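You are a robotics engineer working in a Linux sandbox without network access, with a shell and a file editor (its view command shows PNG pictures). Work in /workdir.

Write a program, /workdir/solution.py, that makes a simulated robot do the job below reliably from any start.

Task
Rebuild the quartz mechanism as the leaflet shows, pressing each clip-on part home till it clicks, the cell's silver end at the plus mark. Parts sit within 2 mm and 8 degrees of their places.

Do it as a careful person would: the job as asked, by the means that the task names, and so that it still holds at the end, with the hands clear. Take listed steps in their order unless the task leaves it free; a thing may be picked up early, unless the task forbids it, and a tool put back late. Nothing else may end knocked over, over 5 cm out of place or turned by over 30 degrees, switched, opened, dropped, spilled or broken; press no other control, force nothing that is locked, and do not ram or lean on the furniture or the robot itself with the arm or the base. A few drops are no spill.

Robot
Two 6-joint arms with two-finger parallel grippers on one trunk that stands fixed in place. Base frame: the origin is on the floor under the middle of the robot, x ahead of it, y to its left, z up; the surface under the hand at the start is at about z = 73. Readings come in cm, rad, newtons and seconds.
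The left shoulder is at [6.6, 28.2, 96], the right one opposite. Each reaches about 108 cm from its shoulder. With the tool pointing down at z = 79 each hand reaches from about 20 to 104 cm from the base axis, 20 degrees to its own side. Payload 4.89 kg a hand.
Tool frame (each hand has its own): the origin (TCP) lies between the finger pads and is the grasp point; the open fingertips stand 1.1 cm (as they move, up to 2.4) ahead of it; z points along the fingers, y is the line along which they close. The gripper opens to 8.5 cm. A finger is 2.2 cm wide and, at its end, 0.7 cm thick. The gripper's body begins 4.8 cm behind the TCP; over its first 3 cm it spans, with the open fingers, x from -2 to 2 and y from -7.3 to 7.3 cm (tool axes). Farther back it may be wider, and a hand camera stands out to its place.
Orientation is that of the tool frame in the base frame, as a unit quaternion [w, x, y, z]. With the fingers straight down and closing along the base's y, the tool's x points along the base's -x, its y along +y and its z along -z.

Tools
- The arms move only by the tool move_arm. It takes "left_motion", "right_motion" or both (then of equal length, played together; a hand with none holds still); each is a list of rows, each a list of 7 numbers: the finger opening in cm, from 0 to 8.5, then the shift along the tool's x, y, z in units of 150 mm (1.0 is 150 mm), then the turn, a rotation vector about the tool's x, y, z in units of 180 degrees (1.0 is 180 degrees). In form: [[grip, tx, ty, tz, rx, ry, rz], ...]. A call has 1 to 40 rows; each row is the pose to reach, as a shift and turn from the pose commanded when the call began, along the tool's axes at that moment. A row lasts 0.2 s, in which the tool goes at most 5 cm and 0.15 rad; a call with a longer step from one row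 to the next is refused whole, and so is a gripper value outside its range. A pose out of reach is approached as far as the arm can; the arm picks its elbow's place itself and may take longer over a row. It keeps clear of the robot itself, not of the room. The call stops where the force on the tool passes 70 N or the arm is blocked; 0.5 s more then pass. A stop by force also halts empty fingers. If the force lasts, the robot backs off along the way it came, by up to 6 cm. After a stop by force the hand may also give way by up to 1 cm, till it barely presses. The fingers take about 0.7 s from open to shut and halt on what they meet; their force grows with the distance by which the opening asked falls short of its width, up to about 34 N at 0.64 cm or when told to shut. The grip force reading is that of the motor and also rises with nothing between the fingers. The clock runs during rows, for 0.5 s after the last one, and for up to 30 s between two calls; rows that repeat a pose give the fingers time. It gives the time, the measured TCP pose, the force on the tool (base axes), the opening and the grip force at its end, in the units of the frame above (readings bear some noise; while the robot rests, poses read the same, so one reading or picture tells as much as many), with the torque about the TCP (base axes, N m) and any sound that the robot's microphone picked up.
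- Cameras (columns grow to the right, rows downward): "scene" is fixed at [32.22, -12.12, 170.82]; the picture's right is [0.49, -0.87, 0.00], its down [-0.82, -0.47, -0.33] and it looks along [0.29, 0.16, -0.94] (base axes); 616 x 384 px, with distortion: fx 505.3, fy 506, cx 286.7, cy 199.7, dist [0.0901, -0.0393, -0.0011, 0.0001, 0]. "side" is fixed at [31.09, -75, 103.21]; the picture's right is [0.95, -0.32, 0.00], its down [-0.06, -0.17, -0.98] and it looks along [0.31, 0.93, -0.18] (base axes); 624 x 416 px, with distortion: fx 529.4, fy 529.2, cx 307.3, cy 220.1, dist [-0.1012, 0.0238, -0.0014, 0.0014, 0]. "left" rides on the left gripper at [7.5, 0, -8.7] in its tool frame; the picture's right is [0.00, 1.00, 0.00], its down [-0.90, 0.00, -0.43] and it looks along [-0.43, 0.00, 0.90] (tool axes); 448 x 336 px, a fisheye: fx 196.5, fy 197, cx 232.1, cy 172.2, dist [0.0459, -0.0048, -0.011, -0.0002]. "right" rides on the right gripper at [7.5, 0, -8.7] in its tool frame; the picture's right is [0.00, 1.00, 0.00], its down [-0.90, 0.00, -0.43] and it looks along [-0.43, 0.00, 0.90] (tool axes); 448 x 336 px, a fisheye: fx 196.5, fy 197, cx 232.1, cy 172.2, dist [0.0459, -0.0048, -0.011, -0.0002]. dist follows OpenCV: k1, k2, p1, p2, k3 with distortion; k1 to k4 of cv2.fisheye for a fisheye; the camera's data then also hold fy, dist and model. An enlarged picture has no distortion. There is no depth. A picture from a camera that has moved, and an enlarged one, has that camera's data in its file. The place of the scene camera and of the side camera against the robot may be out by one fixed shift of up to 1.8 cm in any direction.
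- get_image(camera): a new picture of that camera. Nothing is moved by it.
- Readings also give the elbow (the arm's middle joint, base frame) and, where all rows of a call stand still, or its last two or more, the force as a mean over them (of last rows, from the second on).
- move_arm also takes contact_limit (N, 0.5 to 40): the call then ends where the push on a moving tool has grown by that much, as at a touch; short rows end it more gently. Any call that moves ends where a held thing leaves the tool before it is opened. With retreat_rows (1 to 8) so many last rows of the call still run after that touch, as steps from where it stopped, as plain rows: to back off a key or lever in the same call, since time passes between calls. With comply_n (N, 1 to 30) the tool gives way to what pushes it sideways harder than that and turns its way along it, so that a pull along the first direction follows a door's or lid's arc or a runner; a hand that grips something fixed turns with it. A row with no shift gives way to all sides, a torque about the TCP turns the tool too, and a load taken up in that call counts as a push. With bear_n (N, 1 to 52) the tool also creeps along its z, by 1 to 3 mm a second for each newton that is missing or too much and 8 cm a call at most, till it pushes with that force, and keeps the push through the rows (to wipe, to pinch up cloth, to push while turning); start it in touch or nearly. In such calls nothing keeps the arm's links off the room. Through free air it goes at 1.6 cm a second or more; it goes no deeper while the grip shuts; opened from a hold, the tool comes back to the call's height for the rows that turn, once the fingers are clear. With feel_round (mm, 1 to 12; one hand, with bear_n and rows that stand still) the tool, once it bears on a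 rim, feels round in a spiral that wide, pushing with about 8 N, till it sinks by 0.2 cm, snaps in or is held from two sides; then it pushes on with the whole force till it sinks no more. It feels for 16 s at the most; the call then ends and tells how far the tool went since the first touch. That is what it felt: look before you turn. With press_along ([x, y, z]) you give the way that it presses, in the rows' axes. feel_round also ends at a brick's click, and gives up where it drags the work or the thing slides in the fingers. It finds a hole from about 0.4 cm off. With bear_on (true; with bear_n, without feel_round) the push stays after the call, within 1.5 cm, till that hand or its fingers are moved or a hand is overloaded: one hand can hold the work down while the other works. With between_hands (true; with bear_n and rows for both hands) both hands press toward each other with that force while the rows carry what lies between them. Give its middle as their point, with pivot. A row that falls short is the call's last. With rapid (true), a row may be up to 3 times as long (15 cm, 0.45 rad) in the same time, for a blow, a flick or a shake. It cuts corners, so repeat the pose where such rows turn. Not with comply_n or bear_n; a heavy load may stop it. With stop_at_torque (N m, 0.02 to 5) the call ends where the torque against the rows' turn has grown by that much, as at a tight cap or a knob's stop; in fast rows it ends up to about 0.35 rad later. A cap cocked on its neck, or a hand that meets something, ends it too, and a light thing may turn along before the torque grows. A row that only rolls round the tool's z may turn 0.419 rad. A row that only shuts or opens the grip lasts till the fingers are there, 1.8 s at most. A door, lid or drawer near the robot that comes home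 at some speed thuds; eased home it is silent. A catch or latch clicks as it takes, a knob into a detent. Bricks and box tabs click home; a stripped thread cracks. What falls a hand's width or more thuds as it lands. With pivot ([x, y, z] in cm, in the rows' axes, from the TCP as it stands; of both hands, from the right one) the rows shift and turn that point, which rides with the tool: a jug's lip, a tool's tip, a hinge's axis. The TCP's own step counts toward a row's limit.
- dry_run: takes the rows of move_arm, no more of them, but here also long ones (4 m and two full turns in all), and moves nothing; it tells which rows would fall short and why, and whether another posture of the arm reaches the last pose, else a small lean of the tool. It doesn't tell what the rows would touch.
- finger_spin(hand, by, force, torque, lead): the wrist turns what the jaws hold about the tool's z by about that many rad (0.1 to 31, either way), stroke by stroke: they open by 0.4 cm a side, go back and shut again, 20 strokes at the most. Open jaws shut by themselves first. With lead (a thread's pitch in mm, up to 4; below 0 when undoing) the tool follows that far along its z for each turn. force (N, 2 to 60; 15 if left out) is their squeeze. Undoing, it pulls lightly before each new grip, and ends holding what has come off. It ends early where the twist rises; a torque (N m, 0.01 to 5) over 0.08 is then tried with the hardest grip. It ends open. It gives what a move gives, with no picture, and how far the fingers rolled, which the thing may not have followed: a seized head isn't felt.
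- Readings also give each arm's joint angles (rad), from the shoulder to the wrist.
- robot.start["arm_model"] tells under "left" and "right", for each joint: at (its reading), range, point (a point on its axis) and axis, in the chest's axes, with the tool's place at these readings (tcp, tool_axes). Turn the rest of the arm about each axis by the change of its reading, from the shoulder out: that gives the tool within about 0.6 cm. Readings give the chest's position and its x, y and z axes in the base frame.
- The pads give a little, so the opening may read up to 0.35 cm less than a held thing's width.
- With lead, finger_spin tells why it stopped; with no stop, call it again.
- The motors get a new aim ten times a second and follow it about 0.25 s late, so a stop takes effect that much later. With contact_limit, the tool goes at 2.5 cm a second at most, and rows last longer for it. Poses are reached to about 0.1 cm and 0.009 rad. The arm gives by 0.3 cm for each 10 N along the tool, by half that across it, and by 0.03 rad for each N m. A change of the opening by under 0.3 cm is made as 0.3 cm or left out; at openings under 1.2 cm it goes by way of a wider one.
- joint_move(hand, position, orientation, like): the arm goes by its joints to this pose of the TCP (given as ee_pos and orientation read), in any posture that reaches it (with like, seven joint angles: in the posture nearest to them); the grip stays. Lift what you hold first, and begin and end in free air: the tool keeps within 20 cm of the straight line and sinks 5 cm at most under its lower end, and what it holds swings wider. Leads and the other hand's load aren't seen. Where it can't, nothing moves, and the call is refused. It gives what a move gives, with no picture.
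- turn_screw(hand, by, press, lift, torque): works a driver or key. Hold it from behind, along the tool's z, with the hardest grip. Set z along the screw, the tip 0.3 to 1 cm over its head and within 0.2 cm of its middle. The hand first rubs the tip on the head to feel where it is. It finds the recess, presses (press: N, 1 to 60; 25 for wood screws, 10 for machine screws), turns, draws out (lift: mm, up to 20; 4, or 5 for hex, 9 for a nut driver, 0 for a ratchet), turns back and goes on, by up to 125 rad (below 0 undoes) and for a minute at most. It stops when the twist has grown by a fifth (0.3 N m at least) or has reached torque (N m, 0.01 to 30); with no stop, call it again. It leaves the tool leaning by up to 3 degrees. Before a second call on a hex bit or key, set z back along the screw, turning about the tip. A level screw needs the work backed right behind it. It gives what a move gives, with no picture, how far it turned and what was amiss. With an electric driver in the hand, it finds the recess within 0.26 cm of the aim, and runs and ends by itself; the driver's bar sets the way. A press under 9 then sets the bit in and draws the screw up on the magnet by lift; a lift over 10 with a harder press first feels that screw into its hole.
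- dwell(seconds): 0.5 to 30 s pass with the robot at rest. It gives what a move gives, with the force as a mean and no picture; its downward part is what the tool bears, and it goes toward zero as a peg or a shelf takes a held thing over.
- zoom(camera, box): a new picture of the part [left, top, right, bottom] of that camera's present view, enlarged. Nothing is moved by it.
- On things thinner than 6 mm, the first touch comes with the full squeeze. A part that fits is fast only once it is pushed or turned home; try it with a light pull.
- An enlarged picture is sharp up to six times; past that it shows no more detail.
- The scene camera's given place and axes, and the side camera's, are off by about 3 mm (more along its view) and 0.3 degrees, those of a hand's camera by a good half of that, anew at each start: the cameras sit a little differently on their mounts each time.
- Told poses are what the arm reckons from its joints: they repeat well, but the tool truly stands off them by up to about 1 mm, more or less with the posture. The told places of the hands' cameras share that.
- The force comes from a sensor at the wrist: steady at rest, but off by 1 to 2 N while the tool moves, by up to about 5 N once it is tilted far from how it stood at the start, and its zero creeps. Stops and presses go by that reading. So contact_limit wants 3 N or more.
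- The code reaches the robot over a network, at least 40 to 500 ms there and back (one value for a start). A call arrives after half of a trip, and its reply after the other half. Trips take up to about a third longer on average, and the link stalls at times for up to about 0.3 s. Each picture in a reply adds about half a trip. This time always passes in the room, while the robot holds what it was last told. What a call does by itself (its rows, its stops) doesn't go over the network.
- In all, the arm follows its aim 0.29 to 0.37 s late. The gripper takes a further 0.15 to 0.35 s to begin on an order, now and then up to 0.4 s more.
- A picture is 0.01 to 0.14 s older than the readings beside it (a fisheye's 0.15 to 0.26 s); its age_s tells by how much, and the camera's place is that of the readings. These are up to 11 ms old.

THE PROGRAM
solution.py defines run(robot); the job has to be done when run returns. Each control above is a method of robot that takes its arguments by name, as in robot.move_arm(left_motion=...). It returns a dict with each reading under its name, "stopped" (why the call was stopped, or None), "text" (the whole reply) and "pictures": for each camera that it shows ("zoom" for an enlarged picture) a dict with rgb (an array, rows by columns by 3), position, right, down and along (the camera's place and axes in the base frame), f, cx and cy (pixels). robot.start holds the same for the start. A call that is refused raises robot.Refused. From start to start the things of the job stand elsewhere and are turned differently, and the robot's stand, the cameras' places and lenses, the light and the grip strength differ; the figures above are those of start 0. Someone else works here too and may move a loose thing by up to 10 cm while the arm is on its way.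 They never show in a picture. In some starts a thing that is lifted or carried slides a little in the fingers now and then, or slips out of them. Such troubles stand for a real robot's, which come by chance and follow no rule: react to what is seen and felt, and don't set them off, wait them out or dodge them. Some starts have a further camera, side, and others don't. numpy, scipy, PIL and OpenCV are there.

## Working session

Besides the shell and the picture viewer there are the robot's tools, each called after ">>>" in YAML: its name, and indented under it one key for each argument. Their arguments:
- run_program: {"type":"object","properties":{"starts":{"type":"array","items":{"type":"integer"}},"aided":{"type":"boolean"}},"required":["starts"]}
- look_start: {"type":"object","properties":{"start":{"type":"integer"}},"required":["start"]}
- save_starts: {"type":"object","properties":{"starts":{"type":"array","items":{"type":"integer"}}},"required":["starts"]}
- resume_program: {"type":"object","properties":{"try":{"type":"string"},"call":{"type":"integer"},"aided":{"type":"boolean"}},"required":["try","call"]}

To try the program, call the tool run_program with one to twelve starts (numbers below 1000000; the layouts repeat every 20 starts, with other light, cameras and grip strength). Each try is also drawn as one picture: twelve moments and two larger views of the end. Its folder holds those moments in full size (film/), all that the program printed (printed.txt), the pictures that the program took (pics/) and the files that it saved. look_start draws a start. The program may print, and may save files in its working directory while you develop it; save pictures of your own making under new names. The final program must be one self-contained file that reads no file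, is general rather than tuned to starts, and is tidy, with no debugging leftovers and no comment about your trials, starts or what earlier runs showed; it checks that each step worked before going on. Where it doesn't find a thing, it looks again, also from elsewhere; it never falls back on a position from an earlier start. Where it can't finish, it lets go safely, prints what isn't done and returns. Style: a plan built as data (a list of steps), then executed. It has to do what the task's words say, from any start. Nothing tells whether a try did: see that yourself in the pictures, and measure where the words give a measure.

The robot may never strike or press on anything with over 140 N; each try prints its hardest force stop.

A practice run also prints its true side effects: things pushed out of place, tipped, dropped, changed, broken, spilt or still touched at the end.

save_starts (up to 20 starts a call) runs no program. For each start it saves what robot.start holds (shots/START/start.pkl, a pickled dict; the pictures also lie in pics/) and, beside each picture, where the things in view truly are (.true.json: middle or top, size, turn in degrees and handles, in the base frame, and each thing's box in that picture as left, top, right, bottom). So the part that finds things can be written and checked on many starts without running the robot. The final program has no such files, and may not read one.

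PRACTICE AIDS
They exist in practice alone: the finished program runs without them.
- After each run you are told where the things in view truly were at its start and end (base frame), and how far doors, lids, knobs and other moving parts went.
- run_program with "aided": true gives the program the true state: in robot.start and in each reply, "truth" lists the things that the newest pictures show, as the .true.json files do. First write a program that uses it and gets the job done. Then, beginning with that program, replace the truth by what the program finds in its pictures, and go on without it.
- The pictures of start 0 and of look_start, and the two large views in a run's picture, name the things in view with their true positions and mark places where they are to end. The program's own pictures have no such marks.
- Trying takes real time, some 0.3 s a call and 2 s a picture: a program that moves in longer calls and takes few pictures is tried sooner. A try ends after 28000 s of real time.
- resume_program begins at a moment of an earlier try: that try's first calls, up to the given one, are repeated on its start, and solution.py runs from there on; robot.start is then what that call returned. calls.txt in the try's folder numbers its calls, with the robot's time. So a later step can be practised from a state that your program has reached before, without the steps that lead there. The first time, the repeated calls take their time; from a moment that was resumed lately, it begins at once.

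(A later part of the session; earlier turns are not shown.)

```bash
cd /workdir && cat src/g_seeing.py
```

```text
# ---------------------------------------------------------------- where everything is

SEEN, SURE = 0.4, 0.55


def hole_contrast(view, cover):
    """How much the place of the cover's hole differs, all round, from the plastic beside it."""
    rings = np.array([[ring_edge(*COVER_HOLE, r, 2.05, r * np.pi / 8)[:, :3] for r in radii]
                      for radii in ((0.08, 0.14, 0.2), (0.39, 0.45, 0.51))])
    contrasts = []
    for shift in product((-0.08, 0, 0.08), (-0.08, 0, 0.08), [0]):
        inner, outer = (np.log(view.sample(pixels).mean(axis=0) + 4)
                        for pixels in view.project(carry(cover, rings + shift)))
        contrasts.append(np.percentile(norm(inner - outer, axis=1), 30))
    return max(contrasts)


class Changes:
    """What differs between two views from the same place."""

    def __init__(self, before, after):
        pixels = np.dstack(np.meshgrid(*map(np.arange, after.size)))
        old = np.log(before.sample(before.project(after.on_level(pixels, np.array([0, 0, TABLE + 1])))).clip(0) + 12)
        new = np.log(after.smooth + 12)
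        new -= cv2.medianBlur(cv2.resize(new - old, (16, 16), interpolation=cv2.INTER_AREA), 5).mean(axis=(0, 1))
        beyond = np.maximum(new - cv2.dilate(old, np.ones((3, 3))), cv2.erode(old, np.ones((3, 3))) - new)
        self.view, self.image = after, np.clip((norm(beyond.clip(0), axis=2) - 0.05) / 0.15, 0, 1)
        self.image[pixels[..., 1] > after.finger_row] = 0

    def forget(self, points):
        """Makes less of the change where these points are seen."""
        hull = cv2.convexHull(np.round(self.view.project(points)).astype(np.int32))
        region = cv2.dilate(cv2.fillConvexPoly(np.zeros_like(self.image), hull, 1), np.ones((7, 7)))
        self.image *= 1 - 0.8 * region

    def share(self, points):
        """The share of these points that are seen changed."""
        column, row = np.round(self.view.project(points).clip(0, self.view.size - 1)).astype(int).T
        return cv2.dilate(self.image, np.ones((3, 3)))[row, column].mean()

    def places(self, size, near):
        """The places where most has changed over a stretch of this size; nearness to a point counts too."""
        view, found = self.view, []
        scale = view.f / (view.eye[2] - TABLE)
        plan = view.on_level(np.dstack(np.meshgrid(*map(np.arange, view.size))), np.array([0, 0, TABLE + 1.2]))
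        score = cv2.GaussianBlur(self.image, (0, 0), 0.6 * size * scale) / (1 + (norm(plan - near, axis=2) / 20) ** 2)
        while len(found) < 3 and score.max() > 0.02:
            found.append(plan[np.unravel_index(score.argmax(), score.shape)])
            score[norm(plan - found[-1], axis=2) < 1.5 * size + 1] = 0
        return found


def red_end(view, cell):
    """How much redder the cell is at its minus end than at its plus end."""
    ends = np.array([lattice((x - 0.3, x + 0.3), (0, 0), (0.72, 0.72), step=0.1) for x in (-1.9, 1.9)])
    minus, plus = np.log(view.sample(view.project(carry(cell, ends))).mean(axis=1).clip(0) + 4) @ (1, -1, 0)
    return minus - plus


TELLTALES = {"smoky cover": hole_contrast, "red cell": red_end}


def at_rest(name, T):
    """The pose, tipped onto the side of the part's hull that lies under its middle."""
    points = cloud_of(name, T)
    middle, sides = points.mean(axis=0), ConvexHull(points).equations
    under = sides[np.argmax(sides[:, 2] / (sides[:, :3] @ middle + sides[:, 3]))]
    return plumbed(T, -under[:3], middle)


def locate(name, views, around, changes, hints):
    """The pose of a part that may lie any way up, about a place in plan or at one of the hinted poses."""
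    shape, (middle, size) = ALL_ROUND[name], ball_of(name)
    rough, fine = ([view.shrunk(min(pixels * norm(view.eye - around) / view.f / size, 1)) for view in views]
                   for pixels in (24, 60))

    def refine(T, pictures):
        return fit(shape, T, pictures, [0.5] * 3 + [0.3] * 3, reaches=(4, 3, 3, 2, 2, 1.5), frame=T @ twist(middle))

    def evidence(found, pictures):
        T, points = found.pose, cloud_of(name, found.pose)
        seen = sum(len(apart(view.outline(shape, T, spacing=2), carry(inv(T), view.eye), size / 12))
                   for view in pictures)
        hinted = any(norm(untwist(inv(hint) @ T)) < 0.7 for hint in hints)
        likely = (0.5 + changes.share(points)) * (1 + 0.1 * (T[2, 2] > 0.95) + 0.4 * hinted)
        return max(found.support - 0.35, 0.01) * seen * likely * (points[:, 2].min() > TABLE - 0.5)

    span, starts = np.arange(-1, 1, size / (16 + 8 * size)) * (1 + size / 2), []
    for low in (TABLE, TABLE + 2.3):
        places = np.array(list(product(around[0] + span, around[1] + span, np.arange(low, low + 2.3, size / 12))))
        count = 8000 if PARTS[name].teeth is None else 1200
        starts += [start.pose for start in search_all_round(shape, middle, size, rough, places, count)[:40]]
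    starts += [T for T in hints if norm(carry(T, middle)[:2] - around[:2]) < 1 + size]
    likely = sorted((refine(T, rough) for T in starts), key=lambda found: -evidence(found, rough))
    flips = [about(middle, np.pi * axis) for axis in np.vstack([np.zeros(3), np.eye(3)])]
    free = [refine(refine(found.pose @ flip, rough).pose, fine) for found in likely[:8] for flip in flips]
    resting = [fit(shape, at_rest(name, T), fine, [0.5] * 3 + [0, 0, 0.3], frame=twist(carry(T, middle)))
               for T, support in free if support > best_of(free).support - 0.35]
    T, support = max(free + [Fit(T, support + 0.05) for T, support in resting], key=lambda found: evidence(found, fine))
    if name in ("hanger plate", "smoky cover") and T[2, 2] < 0:
        T = T @ flips[2]
    if name in TELLTALES:
        T = max((T, T @ flips[3]), key=lambda P: sum(TELLTALES[name](view, P) for view in views))
    return Fit(T, support)


class Scene:
    """The poses of the things, and the ways to measure them in pictures."""

    def __init__(self):
        self.where, self.placed, self.in_vain = {}, [], []
        self.board_of = {name: board for board, names in BOARDS.items() for name in names}

    def seat(self, name):
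        return self.where["housing"] @ PARTS[name].seat

    def middle(self, name):
        return carry(self.where[name], (0, 0, 0.6))

    def on_bench(self, point):
        """Whether a point lies well within the bench's top."""
        place = carry(inv(self.where["housing"]), point)[:2]
        return ((place > BENCH.min(axis=0) + 8) & (place < BENCH.max(axis=0) - 8)).all()

    def built(self):
        """What stands in the housing and may hide something."""
        return [(SHAPES[name], self.seat(name)) for name in self.placed if name != "smoky cover"]

    def obstacles(self, *left_out):
        """Points on all that stands on the bench."""
        return np.vstack([cloud(SHAPES[name], T) for name, T in self.where.items()
                          if name not in (*left_out, "leaflet")])

    def surroundings(self, name, shift=(0, 0, 0)):
        """Points on the table and on all other things: close together near a part, sparser farther off."""
        middle, size = ball_of(name)
        x, y, _ = carry(self.where[name], middle) + shift
        found = []
        for step, reach in ((0.12, size + 2.5), (0.8, 25)):
            table = lattice((x - reach, x + reach), (y - reach, y + reach), (TABLE, TABLE), step=step)
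            points = np.vstack([table, *(surface(SHAPES[other], T, 0.8 if other == "leaflet" else step)
                                         for other, T in self.where.items() if other != name)])
            points = points[norm(points[:, :2] - (x, y), axis=1) < reach]
            found.append(points[np.unique(np.round(1.5 * points / step), axis=0, return_index=True)[1]])
        return np.vstack(found)

    def leaflet(self):
        return cloud(SHAPES["leaflet"], self.where["leaflet"], 0.8)

    def set_board(self, board, T):
        self.where[board] = T
        for name, home in self.board_of.items():
            if home == board:
                self.where[name] = T @ pose(*BOARDS[board][name])

    def read_plan(self, plan):
        """Finds all that is still to be fitted. Gives the names of what it does not find."""
        for name in ("housing", "leaflet"):
            if name not in self.where:
                found = plan.find(MARKS[name])[0]
                if found.support < 0.35:
                    return [name]
                height = TABLE + FLOOR_HEIGHT * (name == "housing")
                self.where[name] = pose(*found.pose[:2, 3], height, yaw_of(found.pose))
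        plan.keep_to(BENCH, self.where["housing"])
        plan.erase([JIG[0].outline, oblong(-1.5, 1.5, 4, 7.9 if "hanger plate" in self.placed else 5.9)],
                   self.where["housing"])
        plan.erase([oblong(-25, 25, 0, 40)], self.where["leaflet"])
        missing = []
        for board in BOARDS:
            names = [name for name, home in self.board_of.items() if home == board]
            mark = board_mark(board, names)
            if mark.patches:
                found = plan.find(mark)[0]
                if found.support > 0.3:
                    self.set_board(board, found.pose)
                elif board not in self.where:
                    missing.append(board)
                    continue
            slots = [SLOTS[name][0].outline + BOARDS[board][name][:2] for name in names if name in SLOTS]
            plan.erase([outline for _, outline in mark.patches] + slots, self.where[board])
        for name in dict.fromkeys([*LOOSE, *PARTS]):
            if name not in self.placed and name not in self.board_of:
                found = self.likeliest(name, plan)
                if found.support < 0.12:
                    missing.append(name)
                    self.where.pop(name, None)
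                else:
                    self.where[name] = found.pose
                    if name == "smoky cover":
                        self.where[name] = min(self.rests(name), key=lambda T: T[2, 3])
                    plan.erase([outline for _, outline in MARKS[name].patches], found.pose)
        return missing

    def likeliest(self, name, plan):
        """Where a loose part matches best by tint and by outline; places tried in vain count less."""
        found = [Fit(None, 0.0)]
        for T, score in plan.find(MARKS[name], 4) if name in MARKS else []:
            if score > 0.2:
                score *= plan.likeness(SHAPES[name], T) * 0.7 ** self.times_in_vain(name, T[:2, 3])
                found.append(Fit(T, score))
        return best_of(found)

    def doubt(self, name):
        """A part was not found where it was thought to be."""
        at = self.where[name][:2, 3]
        if name in MARKS and self.times_in_vain(name, at):
            self.board_of.pop(name, None)
        self.in_vain.append((name, at))

    def times_in_vain(self, name, at):
        return sum(other == name and norm(place - at) < 1.5 for other, place in self.in_vain)

    def rests(self, name):
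        """The ways in which a part may lie about where it was last seen."""
        T = self.where[name]
        if name in self.board_of or T[2, 3] > TABLE and self.inside("housing", T, 0, JIG[1]):
            return [T]
        T, edge, heights = pose(*T[:2, 3], TABLE, yaw_of(T)), 2.8 if name == "red cell" else 1.2, {0.0}
        for other in (*BOARDS, "smoky cover"):
            if other in self.where and other not in (name, *self.placed) and self.inside(other, T, edge):
                feet = [self.where[other]] if other in BOARDS else self.rests(other)
                heights |= {foot[2, 3] - TABLE + SHAPES[other][0].z1 for foot in feet}
                heights -= {0.0} if self.inside(other, T, -edge) else set()
        for board, places in BOARDS.items():
            if name in places and norm(carry(self.where[board], places[name])[:2] - T[:2, 3]) < 1.5:
                heights.add(places[name][2])
        rests = [pose(z=height) @ T for height in heights]
        if name == "red cell" and len(heights) > 1:
            rests += [T @ twist((0, 0, 0.55), (0, lean, 0)) for lean in (-0.22, 0.22)]
        return rests

    def settled(self, name, T, views):
        """The pose, moved along the line of sight onto the top that the part all but touches."""
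        lowest = min(cloud_of(name, T), key=lambda point: point[2])
        blocks = [("housing", JIG[0]), ("housing", JIG[1]), *((board, SHAPES[board][0]) for board in BOARDS)]
        tops = [self.where[other][2, 3] + block.z1 for other, block in blocks
                if self.inside(other, twist(lowest), 0.3, block)]
        gap = min(lowest[2] - np.array([TABLE, *tops]), key=abs)
        sight = np.mean([view.eye for view in views], axis=0) - lowest
        return twist(-gap * sight / sight[2]) @ T if abs(gap) < 0.4 else T

    def way_off_cover(self, name):
        """The way that leads a loose part straight off the loose cover's nearest wall; zero if the two are apart."""
        cover, T = "smoky cover", self.where[name]
        loose = set(self.where) - {*self.placed, *self.board_of}
        if name != cover and {name, cover} <= loose and self.inside(cover, T, radius_of(name)):
            place = carry(inv(self.where[cover]), T[:3, 3])[:2]
            across = np.argmax(np.abs(place) - SHAPES[cover][0].outline.max(axis=0))
            return np.sign(place[across]) * self.where[cover][:3, across]
        return np.zeros(3)

    def inside(self, other, T, margin, block=None):
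        half = (block or SHAPES[other][0]).outline.max(axis=0)
        return (np.abs(carry(inv(self.where[other]), T[:3, 3])[:2]) < half + margin).all()

    def same_place(self, name, T, other):
        """Whether a part lies as it did, but for a turn that leaves it much the same."""
        middle = ball_of(name)[0]
        return norm(carry(T, middle) - carry(other, middle)) < 0.4 and abs(T[:3, 2] @ other[:3, 2]) > 0.95

    def measure_board(self, board, view):
        """Measures a board anew. Gives how far it is from where it was thought to be."""
        shape, before = SHAPES[board], self.where[board]
        found = fit(shape, search(shape, [before], view, 0.6)[0].pose, [view], [0.3, 0.3, 0.03, 0, 0, 0.02])
        shift = pose(*found.pose[:2, 3], before[2, 3], yaw_of(found.pose)) @ inv(before)
        if found.support < SEEN:
            return np.eye(4)
        self.set_board(board, shift @ before)
        return shift

    def measure(self, name, view):
        """Measures a part where it waits. Tells whether it is there."""
        shape, before = SHAPES[name], self.where[name]
        if name in SLOTS:
            found = self.measure_in_slot(name, view)
        else:
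            play = [0.3, 0.3, 0.06, 0.002, 0.03 if name == "red cell" else 0.002, 0.1]
            for radius, widest in ((1.0, 8), (2.5, 20)):
                turns = [0] if PARTS[name].teeth is not None else np.radians(range(-widest, widest + 1, 4))
                starts = [P @ pose(yaw=turn) for T in self.rests(name) for P in phases(name, T) for turn in turns]
                found = best_of(fit(shape, start.pose, [view], play)
                                for start in search(shape, starts, view, radius)[:3])
                if found.support > SURE:
                    break
        if found.support < (SEEN if name in self.board_of else SURE):
            return False
        T = found.pose
        if name == "smoky cover":
            T = max((T, T @ pose(yaw=np.pi)), key=lambda P: hole_contrast(view, P))
        if name in self.board_of:
            board, turn = self.board_of[name], wrap(yaw_of(T) - yaw_of(before)) * (radius_of(name) > 1.8)
            self.set_board(board, pose(*T[:2, 3], 0, turn) @ pose(*-before[:2, 3]) @ self.where[board])
        self.where[name] = T
        return True

    def measure_in_slot(self, name, view):
        """A thin part leans in its slot. Gives the pose in which it would stand upright there."""
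        plate, axis = SHAPES[name][0], np.array([1, 0, 0] if name == "circuit card" else [0, 1, 0])
        starts = [self.where[name] @ pose(yaw=turn) for turn in np.radians([-4, 0, 4])]
        shapes = [[*SLOTS[name], Turned(plate, about((0, 0, 0.33), axis * lean))] for lean in (-0.09, 0, 0.09)]
        return best_of(fit(shape, search(shape, starts, view, 0.9)[0].pose, [view], [0.3, 0.3, 0.04, 0, 0, 0.05])
                       for shape in shapes)

    def measure_held(self, name, hand, held, view):
        """Fits a part in the hand's frame; it may have slid since it was last seen there."""
        shape, pads = SHAPES[name], hand.at @ pose(z=0.2 - tip_depth(hand.gap))
        starts, roll, spin, enough = [hand.at @ held], 0.003, 0.05 if PARTS[name].teeth else 0.01, 0.85
        if PARTS[name].teeth is not None:
            starts = [search(shape, phases(name, starts[0]), view, 0.25)[0].pose]
        elif "contact" in name:
            starts = [starts[0] @ about((0, 0, 1.55), (0, turn, 0)) for turn in (-0.08, -0.04, 0, 0.04, 0.08)]
            shape, roll, enough = CONTACT_FOOT, 0.03, SEEN
        near = best_of(fit(shape, T, [view], [0.1, 0.05, 0.03, roll, 0.02, spin], frame=pads) for T in starts)
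        if near.support > enough:
            return Fit(inv(hand.at) @ near.pose, near.support)
        swivels = name == "bridge plate"
        slides = product((0, -0.25, -0.5), (-12, -6, 0, 6, 12), (-8, -4, 0, 4, 8) if swivels else [0])
        starts = [P for down, pitch, turn in slides for P in phases(
            name, pads @ twist((0, 0, down), np.radians([0, pitch, turn])) @ inv(pads) @ near.pose)]
        play = [0.3, 0.05, 0.3, 0.03 if swivels else roll, 0.15, 0.1 if swivels else spin]
        slid = best_of(fit(shape, start.pose, [view], play, prior=near.pose, frame=pads)
                       for start in search(shape, starts, view, 0.6)[:2])
        found = slid if slid.support > near.support + 0.15 else near
        return Fit(inv(hand.at) @ found.pose, found.support)

    def measure_housing(self, views, shades=()):
        """Measures the housing on its jig, looking farther if it is not where it was."""
        before, shades = self.where["housing"], [*self.built(), *shades]
        for radius, turns in ((0.35, [0]), (1.2, range(-8, 9, 2))):
            start = search(HOUSING, [before @ pose(yaw=np.radians(turn)) for turn in turns], views[0], radius, shades)
            found = fit(HOUSING, start[0].pose, views, [0.1, 0.1, 0.05, 0.002, 0.002, 0.01], shades,
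                        reaches=(8, 6, 4, 3, 2, 2))
            if found.support > SEEN:
                self.where["housing"] = pose(*found.pose[:2, 3], TABLE + FLOOR_HEIGHT, yaw_of(found.pose))
                return pose(*found.pose[:3, 3], yaw_of(found.pose))
        raise Trouble("the housing is not to be seen")

    def is_seated(self, name, view):
        shape, seat = SHAPES[name], self.seat(name)
        shades = [*self.built(), (HOUSING, self.where["housing"])]
        start = search(shape, phases(name, seat), view, 0.15, shades)[0].pose
        found = fit(shape, start, [view], [0.1, 0.1, 0.05, 0.01, 0.01, 0.05], shades)
        return found.support > SEEN - 0.1 and norm(found.pose[:3, 3] - seat[:3, 3]) < 0.3
```

```bash
cd /workdir && cat src/h_grasping.py src/k_plan.py
```

```text
# ---------------------------------------------------------------- grasps for a part that lies anyhow

Pinch = namedtuple("Pinch", "frame width patch")
# pose: the hand's. held: the part's pose in it. way: where the hand comes from. usual: the part can
# be fitted from this grip. grounded: the pads slide on what it lies on. light: they close to its width
# and no farther, since a thin plate jumps out of their corners under a hard squeeze.
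Grasp = namedtuple("Grasp", "merit pose held width opening way usual grounded light", defaults=(True, False, False))
Laying = namedtuple("Laying", "cost pose propped")

# The parts that are propped up to be gripped anew, and what in them points up then: slot plates lean
# on the edge of their board, flat plates lie on their blocks.
LEANING = np.array([(0, 0.22, 0.975), (0, -0.22, 0.975)])
PROPPED = {"circuit card": LEANING, "silver contact": LEANING[:, (1, 0, 2)], "gold contact": LEANING[:, (1, 0, 2)],
           "bridge plate": [UP], "hanger plate": [UP]}
THIN = [*SLOTS, "hanger plate"]
CORNER_PITCH, CORNER_FORCE = 0.35, 8.0  # a flat plate is pinched by the corners of the pads, pressed on the table
LEANS = np.array([twist(turn=(0, pitch, 0)) @ twist(turn=(roll, 0, 0))
                  for pitch in np.radians(range(-66, 43, 6)) for roll in np.radians(range(-42, 43, 6))])


def pinch(axis, *spans, T=np.eye(4)):
    """A block of a part, to be pinched across one of its axes; the patch is where the pads can touch it."""
    middle, k = np.mean(spans, axis=1), "xyz".index(axis)
    patch = lattice(*spans[:k], (middle[k],) * 2, *spans[k + 1:], step=0.06)
    turn = {"x": (0, 0, np.pi / 2), "y": (0, 0, 0), "z": (np.pi / 2, 0, 0)}[axis]
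    return Pinch(T @ twist(middle, turn), np.ptp(spans[k]), carry(T, patch))


def across(r, z0, z1):
    return pinch("y", (0, 0), (-r, r), (z0, z1))


def gear_pinches(name):
    r, hub = radius_of(name), SHAPES[name][1]
    return [across(0.28, hub.z0, hub.z1), across(r, 0, 0.135), pinch("z", (-r, r), (-0.2, 0.2), (0, 0.135))]


CONTACT_PINCHES = [pinch("x", (-0.064, 0.064), (-0.6, 0.6), (0.18, 1.8)),
                   pinch("y", (-0.064, 0.064), (-0.6, 0.6), (0.4, 1.55)),
                   pinch("z", (-0.02, 0.02), (-0.5, 0.5), (0, 1.8))]

# The first pinch of each part is that of its usual grip.
PINCHES = {
    **{name: gear_pinches(name) for name in PARTS if "gear" in name},
    "stator plate": [pinch("x", (-0.48, 0.48), (0, 1.9), (0, 0.145)), pinch("x", (-0.48, 1.94), (-1.9, -0.2), (0, 0.145)),
                     pinch("y", (0.5, 1.9), (-1.906, -0.148), (0, 0.145)), pinch("z", (-0.45, 0.45), (-1.9, 1.9), (0, 0.145))],
    "rotor": [across(0.28, 0.5, 1.85), across(0.453, 0, 0.184), pinch("z", (-0.15, 0.15), (-0.15, 0.15), (0, 1.85))],
    "copper coil": [pinch("x", (-0.5, 0.5), (-1.1, 1.1), (0.5, 1.0)), pinch("y", (-0.45, 0.45), (-1.917, 1.917), (0, 0.148)),
                    pinch("z", (-0.3, 0.3), (-1.1, 1.1), (0, 1.248))],
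    "circuit card": [pinch("y", (0.8, 1.9), (-0.083, 0.083), (0.2, 1.9)), pinch("y", (-1.9, 0), (-0.083, 0.083), (0.2, 1.9)),
                     pinch("x", (-1.9, 1.9), (-0.083, 0.083), (0.4, 1.65)), pinch("z", (-1.8, 1.8), (-0.02, 0.02), (0, 1.9))],
    "bridge plate": [pinch("x", (-3.2, 4.4), (-1.6, -0.8), (0, 0.266)), pinch("y", (-0.6, 0.2), (-1.0, 2.35), (0, 0.266)),
                     pinch("y", (-0.7, 0.5), (-0.68, 0.68), (0, 0.266), T=pose(3.1, -1.3, 0, -0.68))],
    "silver contact": CONTACT_PINCHES,
    "gold contact": CONTACT_PINCHES,
    "smoky cover": [pinch("y", (-4.5, 4.5), (-2.94, 2.94), (0.9, 2.05))],
    "hanger plate": [pinch("x", (-1.5, 1.5), (-0.4, 1.4), (0, 0.135)), pinch("y", (-0.7, 0.7), (-0.5, 2.5), (0, 0.135)),
                     pinch("z", (-1.5, 1.5), (-0.5, 2.0), (0, 0.135))],
    "setting wheel": [across(0.75, 0, 1.03), pinch("z", (-0.3, 0.3), (-0.3, 0.3), (0, 1.13))],
    "red cell": [pinch("y", (-2.2, 2.2), (-0.72, 0.72), (0.72, 0.72))],
}


def spins(name):
    """The turns that leave a part as it is."""
    if name == "red cell":
        return [about((0, 0, 0.72), (turn, 0, 0)) for turn in np.radians(range(0, 360, 10))]
    step = 15 if PARTS[name].teeth is not None else 180 if name == "copper coil" else 360
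    return [pose(yaw=turn) for turn in np.radians(range(0, 360, step))]


def usual_grips(name):
    """Places for the fingertips, in the part's frame, from which it can be fitted."""
    part = PARTS[name]
    if part.teeth is not None:
        return [part.grip, pose(z=max(SHAPES[name][-1].z1 - 0.6 - part.grip[2, 3], 0)) @ part.grip]
    return [part.grip, part.grip @ pose(yaw=np.pi)] if name in ("red cell", "smoky cover") else [part.grip]


def lowest_tips(points, fingertips, width, opening):
    """How far along their axis the fingertips stand when the hand first comes near one of the points."""
    x, y, z = carry(inv(fingertips), points).T
    y = np.abs(y)
    return max(np.max(z[(x > back - 0.06) & (x < front + 0.06) & (y > near + 0.04) & (y < far + 0.08)], initial=-9) - low
               for back, front, near, far, low, _ in hand_blocks(width, opening)) - tip_depth(width)


def usual_ways(name):
    """Ways to come at a part so that it can be fitted: (fingertips in its frame, pinch)."""
    leans = {"stator plate": (0, 10)}.get(name, (0, 10, -10))
    return [(grip @ twist(turn=(0, lean, 0)), PINCHES[name][0])
            for grip, lean in product(usual_grips(name), np.radians(leans))]


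def other_ways(name):
    ways = []
    for block, side, lean in product(PINCHES[name], (0, np.pi), np.radians(range(0, 360, 12))):
        T = block.frame @ pose(yaw=side) @ twist(turn=(0, lean, 0))
        x = carry(inv(T), block.patch)[:, 0]
        ways += [(T @ pose(aside), block) for aside in np.arange(x.min() - 0.8, x.max() + 0.9, 0.32)]
    return ways


def grasps(name, T, others, hand, usual):
    """The grasps for a part at this pose among the points of other things."""
    points = np.vstack([surface(ALL_ROUND[name], T, 0.12), others])
    for spin, (grip, block) in product(spins(name), usual_ways(name) if usual else other_ways(name)):
        fingertips = T @ spin @ grip
        if fingertips[2, 2] < 0.66 or fingertips[2, 0] < -0.6 or not hand.reaches(hand_at(fingertips, 0)):
            continue
        x, _, z = carry(inv(grip), block.patch).T
        x, z = x[np.abs(x) < PAD_HALF - 0.03], z[np.abs(x) < PAD_HALF - 0.03]
        for more in (0.9, 0.5) if len(x) else ():
            opening, steep = min(block.width + more, 8.5), abs(fingertips[2, 0])
            lowest = lowest_tips(points, fingertips, block.width, opening)
            wanted = [0] if usual else z.max() - np.array([0.45, 0.8, 1.3])
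            for level in set(np.maximum(wanted, lowest + 0.08)):
                grounded = level < lowest + 0.1 and z.max() - level < 0.3
                level, light = lowest if grounded else level, grounded and name in THIN
                bite, gripped = z.max() - level, np.column_stack([x, z])[z > level]
                if light and (more > 0.5 or steep < 0.5):
                    continue
                if bite > (0.04 if steep > CORNER_PITCH else 0.42 if name in SLOTS else 0.22):
                    merit = (2 * min(bite, 0.6) + 0.5 * min(norm(np.ptp(gripped, axis=0)), 1) + 0.6 * more
                             + (min(steep, 0.64) if light else fingertips[2, 2]) + 0.5 * min(level - lowest, 0.3)
                             - light * (block is PINCHES[name][-1]))
                    grip_at = hand_at(grip @ pose(z=level), block.width)
                    yield Grasp(merit, T @ spin @ grip_at, inv(grip_at), block.width, opening, fingertips[:3, 2],
                                usual, grounded, light)


def erecting_grasps(name, T, others, hand):
    """A slot plate that leans steeply stands up on its foot between the pads."""
    part, standing = PARTS[name], plumbed(T, T[:3, 2], T[:3, 3])
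    fingertips = standing @ pose(z=-part.grip[2, 3]) @ part.grip
    top = carry(inv(fingertips) @ T, (0, 0, 1.82))
    if name in SLOTS and T[2, 2] > 0.7 and abs(top[0] - carry(inv(fingertips), T[:3, 3])[0]) < 0.25:
        for opening in 2 * abs(top[1]) + np.array([1.0, 0.6]):
            level = max(lowest_tips(others, fingertips, part.width, opening) + 0.1,
                        min(part.grip[2, 3] - 0.03, top[2] - 0.3))
            P = hand_at(fingertips @ pose(z=level), part.width)
            if top[2] - level > 0.25 and hand.reaches(P):
                yield Grasp(3 + opening - level, P, inv(P) @ standing, part.width, opening, UP)


def laying(name, held, width):
    """The lean and height over its rest at which a hand leaves a part best."""
    corners = np.vstack([list(product((back, front), (-far, far), (low, high)))
                         for back, front, _, far, low, high in hand_blocks(width, width + 1.2)])
    ups = LEANS[:, 2, :3]
    hand_low = (corners @ ups.T).min(axis=0) - 0.1
    part_low = (cloud_of(name, held) @ ups.T).min(axis=0)
    stances = [(up, 4, 0.0, True) for up in PROPPED.get(name, [])]
    stances += [(unit(up * (1, 1, 0)), 0.3, 0.7, False) for up in PROPPED[name]] if name in SLOTS else [(UP, 1, 0.5, False)]
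    found = []
    for up, weight, extra, propped in stances:
        tilt = np.arccos((ups @ held[:3, :3] @ up).clip(-1, 1))
        costs = extra + weight * tilt + (0.5 + propped) * (part_low - hand_low).clip(0) + 0.15 * (1 - ups[:, 2])
        best = costs.argmin()
        found.append(Laying(costs[best], pose(z=-min(hand_low[best], part_low[best])) @ LEANS[best], propped))
    return min(found, key=lambda way: way.cost)


def choose_grasp(name, T, others, leaflet, hand, failed):
    """A grasp from which a part can be fitted, or else the one from which it can best be laid upright."""
    def merit(grasp):
        again = sum(np.exp(-norm(untwist(inv(old.pose) @ grasp.pose)) ** 2) for old in failed)
        return grasp.merit - 0.6 * again - (0 if grasp.usual else 2 * laying(name, grasp.held, grasp.width).cost)

    for found in (chain(grasps(name, T, others, hand, True), erecting_grasps(name, T, others, hand)),
                  grasps(name, T, others, hand, False)):
        for grasp in sorted(found, key=merit, reverse=True):
            if clearance(leaflet, grasp.pose, 0, grasp.opening) > 0.5:
                return grasp
    return None


def pushes(name, T, others, hand):
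    """Ways for shut fingers to push a part by its edge, as (their pose, shift); those into the open come first."""
    own, found = cloud_of(name, T), []
    middle, low = own.mean(axis=0), own[:, 2].min()
    others = others[others[:, 2] > low + 0.12]
    walls = KDTree(np.vstack([others[:, :2], (0, 0)]))
    for angle in np.radians(range(0, 360, 15)):
        frame = pose(*middle[:2], low, angle)
        x, y, _ = carry(inv(frame), own).T
        ends = [(0.72, tips(0, 0, 0, heading)) for heading in (90, -90)]
        ends += [(1.1, tips(0, 0, 0.2, heading, pitch)) for heading, pitch in ((0, 10), (180, -10))]
        starts = [frame @ pose(x[np.abs(y - aside) < 1.82 - half].min() - half - 0.2, aside) @ hand_at(end, 0)
                  for half, end in ends for aside in (0, -0.5, 0.5)]
        for far in (0.9, 1.8, 3.0, 4.5):
            shifts = np.outer(np.linspace(0, far, 2 + int(far / 0.5)), frame[:3, 0])
            gaps = [walls.query((own + shift)[::3, :2])[0] for shift in shifts]
            if min(gap.min() for gap in gaps[1:]) < min(gaps[0].min(), 0.15) - 0.03:
                break
            for P in filter(hand.reaches, starts):
                if min(clearance(others, twist(shift) @ P, 0, 0) for shift in shifts) > 0.08:
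                    merit = min(gaps[-1].min(), 1.5) + np.minimum(gaps[-1], 2.5).mean() - 0.1 * far
                    found.append((merit, P, shifts[-1] + 0.2 * frame[:3, 0]))
                    break
    return [push[1:] for push in sorted(found, key=lambda push: -push[0])]
# ---------------------------------------------------------------- the plan

Step = namedtuple("Step", "action subject")
ATTEMPTS = 8


def make_plan():
    """The steps in order. After trouble, work goes back to the first step with the same subject."""
    plan = [Step("check_cameras", "cameras"), Step("survey", "bench"), Step("locate_housing", "bench")]
    for name, part in PARTS.items():
        actions = [("take", True), ("examine", True), ("line_up", True), ("insert", True), ("back_up", part.backed),
                   ("press_held", part.clips), ("release", True), ("press_home", part.clips),
                   ("stand_back", part.backed), ("inspect", True)]
        plan += [Step(action, name) for action, needed in actions if needed]
    return plan + [Step("clear_hands", "hands")]


def run(robot):
    shop, plan, failures = Workshop(robot), make_plan(), Counter()

    def attempt(action, subject):
        try:
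            getattr(shop, action)(subject)
            return True
        except (Trouble, robot.Refused) as trouble:
            print(f"{action} ({subject}): {trouble}")
            return False

    index = 0
    while index < len(plan):
        action, subject = plan[index]
        if attempt(action, subject):
            index += 1
            continue
        failures[subject] += 1
        attempt("recover", subject)
        if failures[subject] == ATTEMPTS:
            attempt("put_back", subject)
            attempt("clear_hands", subject)
            break
        index = [step.subject for step in plan].index(subject)
    left = [name for name in PARTS if name not in shop.scene.placed]
    print("Not fitted: " + ", ".join(left) if left else "The mechanism is rebuilt.")
```

```bash
cd /workdir && sed -n 1,260p src/i_work.py
```

```text
# ---------------------------------------------------------------- the work

TRAVEL, LOOKOUT = 83.4, 109.0
OVER_GEARS = 1.4  # the fingertips keep so far over the housing's floor when they set a gear in
FEELING = [(0, 0)] * 2 + [far * np.array(way) for far in (0.08, 0.16) for way in ((1, 0), (-1, 0), (0, 1), (0, -1))]


class Workshop:
    """The steps of the job. Each raises Trouble if it did not work."""

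    def __init__(self, robot):
        self.hands = [Hand(robot, side) for side in ("right", "left")]
        self.scene, self.hand = Scene(), None
        self.held = self.grasp = self.home = self.backing = None
        self.before = self.source = self.astray = self.laid = None
        self.failed, self.strikes, self.misses = [], 0, 0

    # ---- getting about

    def travel(self, hand, goal, **options):
        """To a pose from above, keeping low and going round the leaflet."""
        start, end = above(hand.aim, TRAVEL), above(goal, TRAVEL)
        leaflet, back = self.scene.leaflet(), -self.scene.where["leaflet"][:3, 1]
        if clearance(leaflet, goal, 0, options.get("grip", hand.gap)) < 0.3:
            raise Trouble("there is no room beside the leaflet")
        needed = min(2.5, *(clearance(leaflet, T, 0, 8.5) - 0.2 for T in (start, end)))
        detours = [[twist(far * back) @ T for T in ends]
                   for far in (6, 12, 20) for ends in ([start], [end], [start, end])]
        for detour in ([], *detours, [above(start, LOOKOUT), above(end, LOOKOUT)]):
            route = [start, *detour, end]
            if all(clearance(leaflet, T, 0, 8.5) > needed
                   for a, b in zip(route, route[1:]) for T in hand.line(a, b, 2.0)):
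                break
        hand.go(*route, goal, step=4.5 if self.held is None else 2.0, **options)

    def park(self, hand):
        self.travel(hand, pose(42, 42 * hand.sign, 103, np.pi))

    def choose_hand(self, name):
        """Takes the arm that has to stretch least; the other one gets out of its way."""
        others = ["housing"] + ["parts board"] * (name in PROPPED and self.astray is not None)
        places = [self.scene.where[thing][:2, 3] for thing in (name, *others)]

        def stretch(hand):
            across = max(-hand.sign * places[0][1] - 20, 0)
            return max(norm(place - hand.pivot) for place in places) + 20 * across - 4 * (hand is self.hand)

        return self.switch_to(min(self.hands, key=stretch))

    def switch_to(self, hand):
        if self.hand not in (None, hand):
            self.park(self.hand)
        self.hand = hand
        return hand

    def clear_hands(self, _=None):
        self.switch_to(None)

    # ---- looking round

    def check_cameras(self, _):
        for hand in self.hands:
            for x in (49.5, 45, 54, 41):
                hand.go(above(hand.aim, LOOKOUT), pose(x, 4 + 20 * hand.sign, LOOKOUT, np.pi), grip=2.0, rest=3)
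                if hand.calibrate():
                    break

    def survey(self, wanted=None):
        """Looks over the whole bench, and again from elsewhere if something is missing."""
        self.clear_hands()
        for ahead, aside in ((0, 0), (-4, 7), (3, -5)):
            cameras = [], []
            for hand, views in zip(self.hands, cameras):
                y = 4 + hand.sign * (20 + aside)
                for x in (49.5 + ahead, 75 + ahead):
                    hand.go(above(hand.aim, LOOKOUT), pose(x, y, LOOKOUT, np.pi), grip=8.5, rest=4)
                    views += [hand.look((x + dx, y + dy, TABLE), 13.5) for dx in (-12.5, 8.5) for dy in (-11.5, 11.5)]
                hand.go(pose(42, 42 * hand.sign, LOOKOUT, np.pi))
            missing = self.scene.read_plan(TablePlan(*cameras))
            missing = [name for name in missing if name == wanted or name not in PARTS]
            if not missing:
                return
        raise Trouble("not found: " + ", ".join(missing))

    def locate_housing(self, _):
        hand, housing = self.choose_hand("housing"), self.scene.where["housing"]
        self.travel(hand, housing @ hand_at(tips(0, 0, 7.5, -90), 8.5), grip=8.5, rest=3)
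        self.scene.measure_housing([hand.look(housing[:3, 3], 8)])

    def overlook(self, hand, point):
        """One wide view of the bench from over a point."""
        self.travel(hand, pose(*point[:2], LOOKOUT, np.pi), grip=8.5, rest=4)
        return hand.look((*point[:2], TABLE), 27)

    # ---- taking a part

    def usual_grasp(self, name):
        """The best grasp from straight above for a part that waits in its place, and the room it leaves."""
        part, T, hand = PARTS[name], self.scene.where[name], self.hand
        turns = np.radians(range(0, 360, 10)) - yaw_of(T) if part.teeth is not None else [0]
        grips = [hand_at(pose(yaw=turn) @ grip, part.width) for grip in usual_grips(name) for turn in turns]
        T = T if name == "red cell" else pose(*T[:3, 3], yaw_of(T))
        near, leaflet = self.scene.obstacles(name, self.scene.board_of.get(name)), self.scene.leaflet()
        near, pull = near[norm(near[:, :2] - T[:2, 3], axis=1) < 12], self.scene.way_off_cover(name)
        found = []
        for grip, opening in product(grips, (min(part.width + more, 8.5) for more in (1.0, 0.6))):
            P = T @ grip
            room = min(clearance(near, P, part.width, opening), clearance(leaflet, P, 0, 3) - 1, 0.6)
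            wrist, firmness = abs(hand.twist_of(P)), 2 * abs(P[:3, 1] @ pull) - P[2, 3]
            merit = min(room, 4 * room - 0.6) + 0.4 * opening + firmness - 0.1 * wrist - 5 * (wrist > 2.85)
            found.append((Grasp(merit, P, inv(grip), part.width, opening, UP), room))
        return max(found, key=lambda pair: pair[0].merit)

    def planned_grasp(self, name, shift=(0, 0, 0)):
        scene = self.scene
        return choose_grasp(name, twist(shift) @ scene.where[name], scene.surroundings(name, shift), scene.leaflet(),
                            self.hand, self.failed)

    def sight(self, name):
        """Notes how the bench looks, goes over a part and measures it; surveys the bench again if it is gone."""
        scene = self.scene
        for _ in range(3):
            if name in scene.where:
                hand, midway = self.choose_hand(name), (scene.middle(name) + scene.middle("housing")) / 2
                self.before, self.source = (hand, midway, self.overlook(hand, midway)), scene.where[name]
                for higher in (0, 1.5):
                    hover = above(pose(z=2.5) @ self.usual_grasp(name)[0].pose, TABLE + 7.6)
                    self.travel(hand, pose(z=higher) @ hover, grip=8.5 if PARTS[name].width > 2 else 3.0, rest=3)
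                    if scene.measure(name, hand.look(scene.middle(name), radius_of(name) + 1.5 + higher)):
                        self.source, (grasp, room) = scene.where[name], self.usual_grasp(name)
                        return (room < 0.05 or len(self.failed) > 1) and self.planned_grasp(name) or grasp
                if scene.times_in_vain(name, self.source[:2, 3]):
                    found = self.study(name, scene.middle(name), Changes(*self.before[2:] * 2), [self.source])
                    if found.support > SURE:
                        return self.adopt(name, found.pose)
                scene.doubt(name)
            self.survey(name)
        raise Trouble(f"the {name} is not to be found")

    def track_down(self, name):
        """Finds a part that has gone astray, by what has changed on the bench, and measures how it lies."""
        scene, (hand, midway, before), (middle, size) = self.scene, self.before, ball_of(name)
        changes, found = Changes(before, self.overlook(self.switch_to(hand), midway)), []
        changes.forget(cloud_of(name, self.source))
        places, hints = [*changes.places(size, self.astray), self.astray], [self.source, scene.seat(name)]
        if self.laid is not None or norm((self.astray - carry(self.source, middle))[:2]) < 1:
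            places, hints, self.laid = [self.astray, *places[:-1]], hints if self.laid is None else [self.laid], None
        for place in places:
            scene.where[name] = twist(place)
            self.choose_hand(name)
            T, support = self.study(name, place, changes, hints)
            if support > SEEN and name in scene.board_of and scene.same_place(name, T, self.source):
                scene.where[name], self.astray = self.source, None
                return self.sight(name)
            found.append(Fit(T, support * (0.6 + 0.4 * changes.share(cloud_of(name, T)))))
            if found[-1].support > SEEN + 0.05:
                break
        if best_of(found).support < SEEN - 0.05:
            del scene.where[name]
            self.astray = None if name in MARKS else self.astray
            raise Trouble(f"the {name} is not to be found")
        return self.adopt(name, best_of(found).pose)

    def adopt(self, name, T):
        """Takes note of a part that lies out of its place, and plans a grasp for it."""
        self.scene.where[name], self.astray = T, carry(T, ball_of(name)[0])
        self.scene.board_of.pop(name, None)
        return self.planned_grasp(name)

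    def study(self, name, place, changes, hints):
        """Looks at a place from three sides, for a part that may lie any way up."""
        hand, views = self.hand, []
        for heading in np.radians([130, 180, 230, 270, 90]):
            T = pose(*place[:2], TABLE + 9.8, heading)
            if len(views) < 3 and hand.reaches(T) and clearance(self.scene.leaflet(), T, 0, 8.5) > 0.5:
                self.travel(hand, T, grip=8.5, rest=3)
                views.append(hand.look(place, ball_of(name)[1] + 2))
        if len(views) < 2:
            return Fit(twist(place), 0.0)
        T, support = locate(name, views, place, changes, hints)
        return Fit(self.scene.settled(name, T, views), support)

    def take(self, name):
        """A part that can't be gripped for fitting as it lies is first pushed clear or laid upright on bare wood."""
        for _ in range(7):
            if self.held is None:
                grasp = self.sight(name) if self.astray is None else self.track_down(name)
                stubborn = self.misses > 1 and name not in self.scene.board_of
                if (stubborn or not grasp) and self.push_clear(name):
                    continue
                if not grasp:
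                    raise Trouble(f"there is no room to take the {name}")
                self.pick(name, grasp)
            if self.grasp.usual:
                return
            self.lay_down(name)
        raise Trouble(f"the {name} does not come to lie so that it can be fitted")

    def push_clear(self, name):
        """Shut fingers push a part by its edge to where it can be gripped, or toward the open, if they can."""
        hand, scene = self.hand, self.scene
        ways = pushes(name, scene.where[name], scene.surroundings(name), hand)
        if not ways:
            return False
        self.misses, self.astray = 0, carry(scene.where[name], ball_of(name)[0])
        start, shift = next((way for way in ways[:20] if self.planned_grasp(name, way[1])), ways[0])
        self.travel(hand, above(start, TABLE + 8), grip=0)
        hand.lower(pose(z=1) @ start)
        hand.settle(pose(z=1) @ start, 0.1)
        hand.lower(pose(z=-0.3) @ start, 3.0)
        if hand.at[2, 3] > start[2, 3] + 0.3:
            raise Trouble(f"the fingers met something beside the {name}")
        before = hand.at
        hand.send(hand.line(hand.aim, twist(shift) @ hand.aim, 0.15), contact_limit=10.0)
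        self.laid = hand.at @ inv(before) @ scene.where[name]
        self.astray = carry(self.laid, ball_of(name)[0])
        hand.rise(3.0)
        return True

    def reach_for(self, name, grasp):
        """Brings the open fingers round a part."""
        hand, P, way = self.hand, grasp.pose, grasp.way
        hover, ready = twist(max((TABLE + 7.6 - P[2, 3]) / way[2], 2.5) * way) @ P, twist(1.3 * way) @ P
        if norm(untwist(inv(hand.aim) @ hover) / (12, 12, 12, 1, 1, 1)) > 0.3:
            self.travel(hand, hover, grip=grasp.opening)
        hand.go(hover, grip=grasp.opening)
        if hover[2, 3] - ready[2, 3] > 1.6 and hand.lower(ready):
            raise Trouble(f"the way down to the {name} is blocked")
        hand.settle(ready, 0.1)
        touched = hand.lower(P)
        if touched and hand.at[2, 3] > P[2, 3] + 0.2:
            raise Trouble(f"the fingers met something over the {name}")
        if grasp.grounded:
            if touched or hand.lower(pose(z=-0.35) @ P, 3.0):
                hand.bear(CORNER_FORCE if abs(P[2, 0]) > CORNER_PITCH else 4.0)
        elif abs(hand.at[2, 3] - P[2, 3]) > 0.08:
            hand.send([pose(z=np.clip(P[2, 3] - hand.at[2, 3], -0.2, 0.2)) @ hand.aim] * 2)

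    def pick(self, name, grasp):
        part, hand, scene = PARTS[name], self.hand, self.scene
        self.astray, self.grasp, self.strikes = scene.middle(name), grasp, 0
        self.failed.append(grasp)
        self.misses += 1
        self.reach_for(name, grasp)
        hand.fingers(grasp.width if grasp.light else 0)
        if not hand.holds(grasp.width):
            raise Trouble(f"the fingers missed the {name}")
        held = twist(carry(inv(hand.at), grasp.pose[:3, 3]) * (1, 0, 1)) @ grasp.held
        higher = pose(z=hand_at(held @ part.grip, part.width)[2, 3])
        if grasp.usual and "contact" in name and higher[2, 3] > 0.14:
            hand.let_go()
            hand.settle(higher @ hand.at, step=0.3)
            hand.fingers(0)
            held = inv(higher) @ held
        self.draw_off_cover(name)
        self.held, hand.clicked = held @ part.hang if grasp.usual else held, False
        hand.rise(2.5)
        self.check_hold(name)
        if grasp.light and self.left_behind(name):
            self.held = None
```

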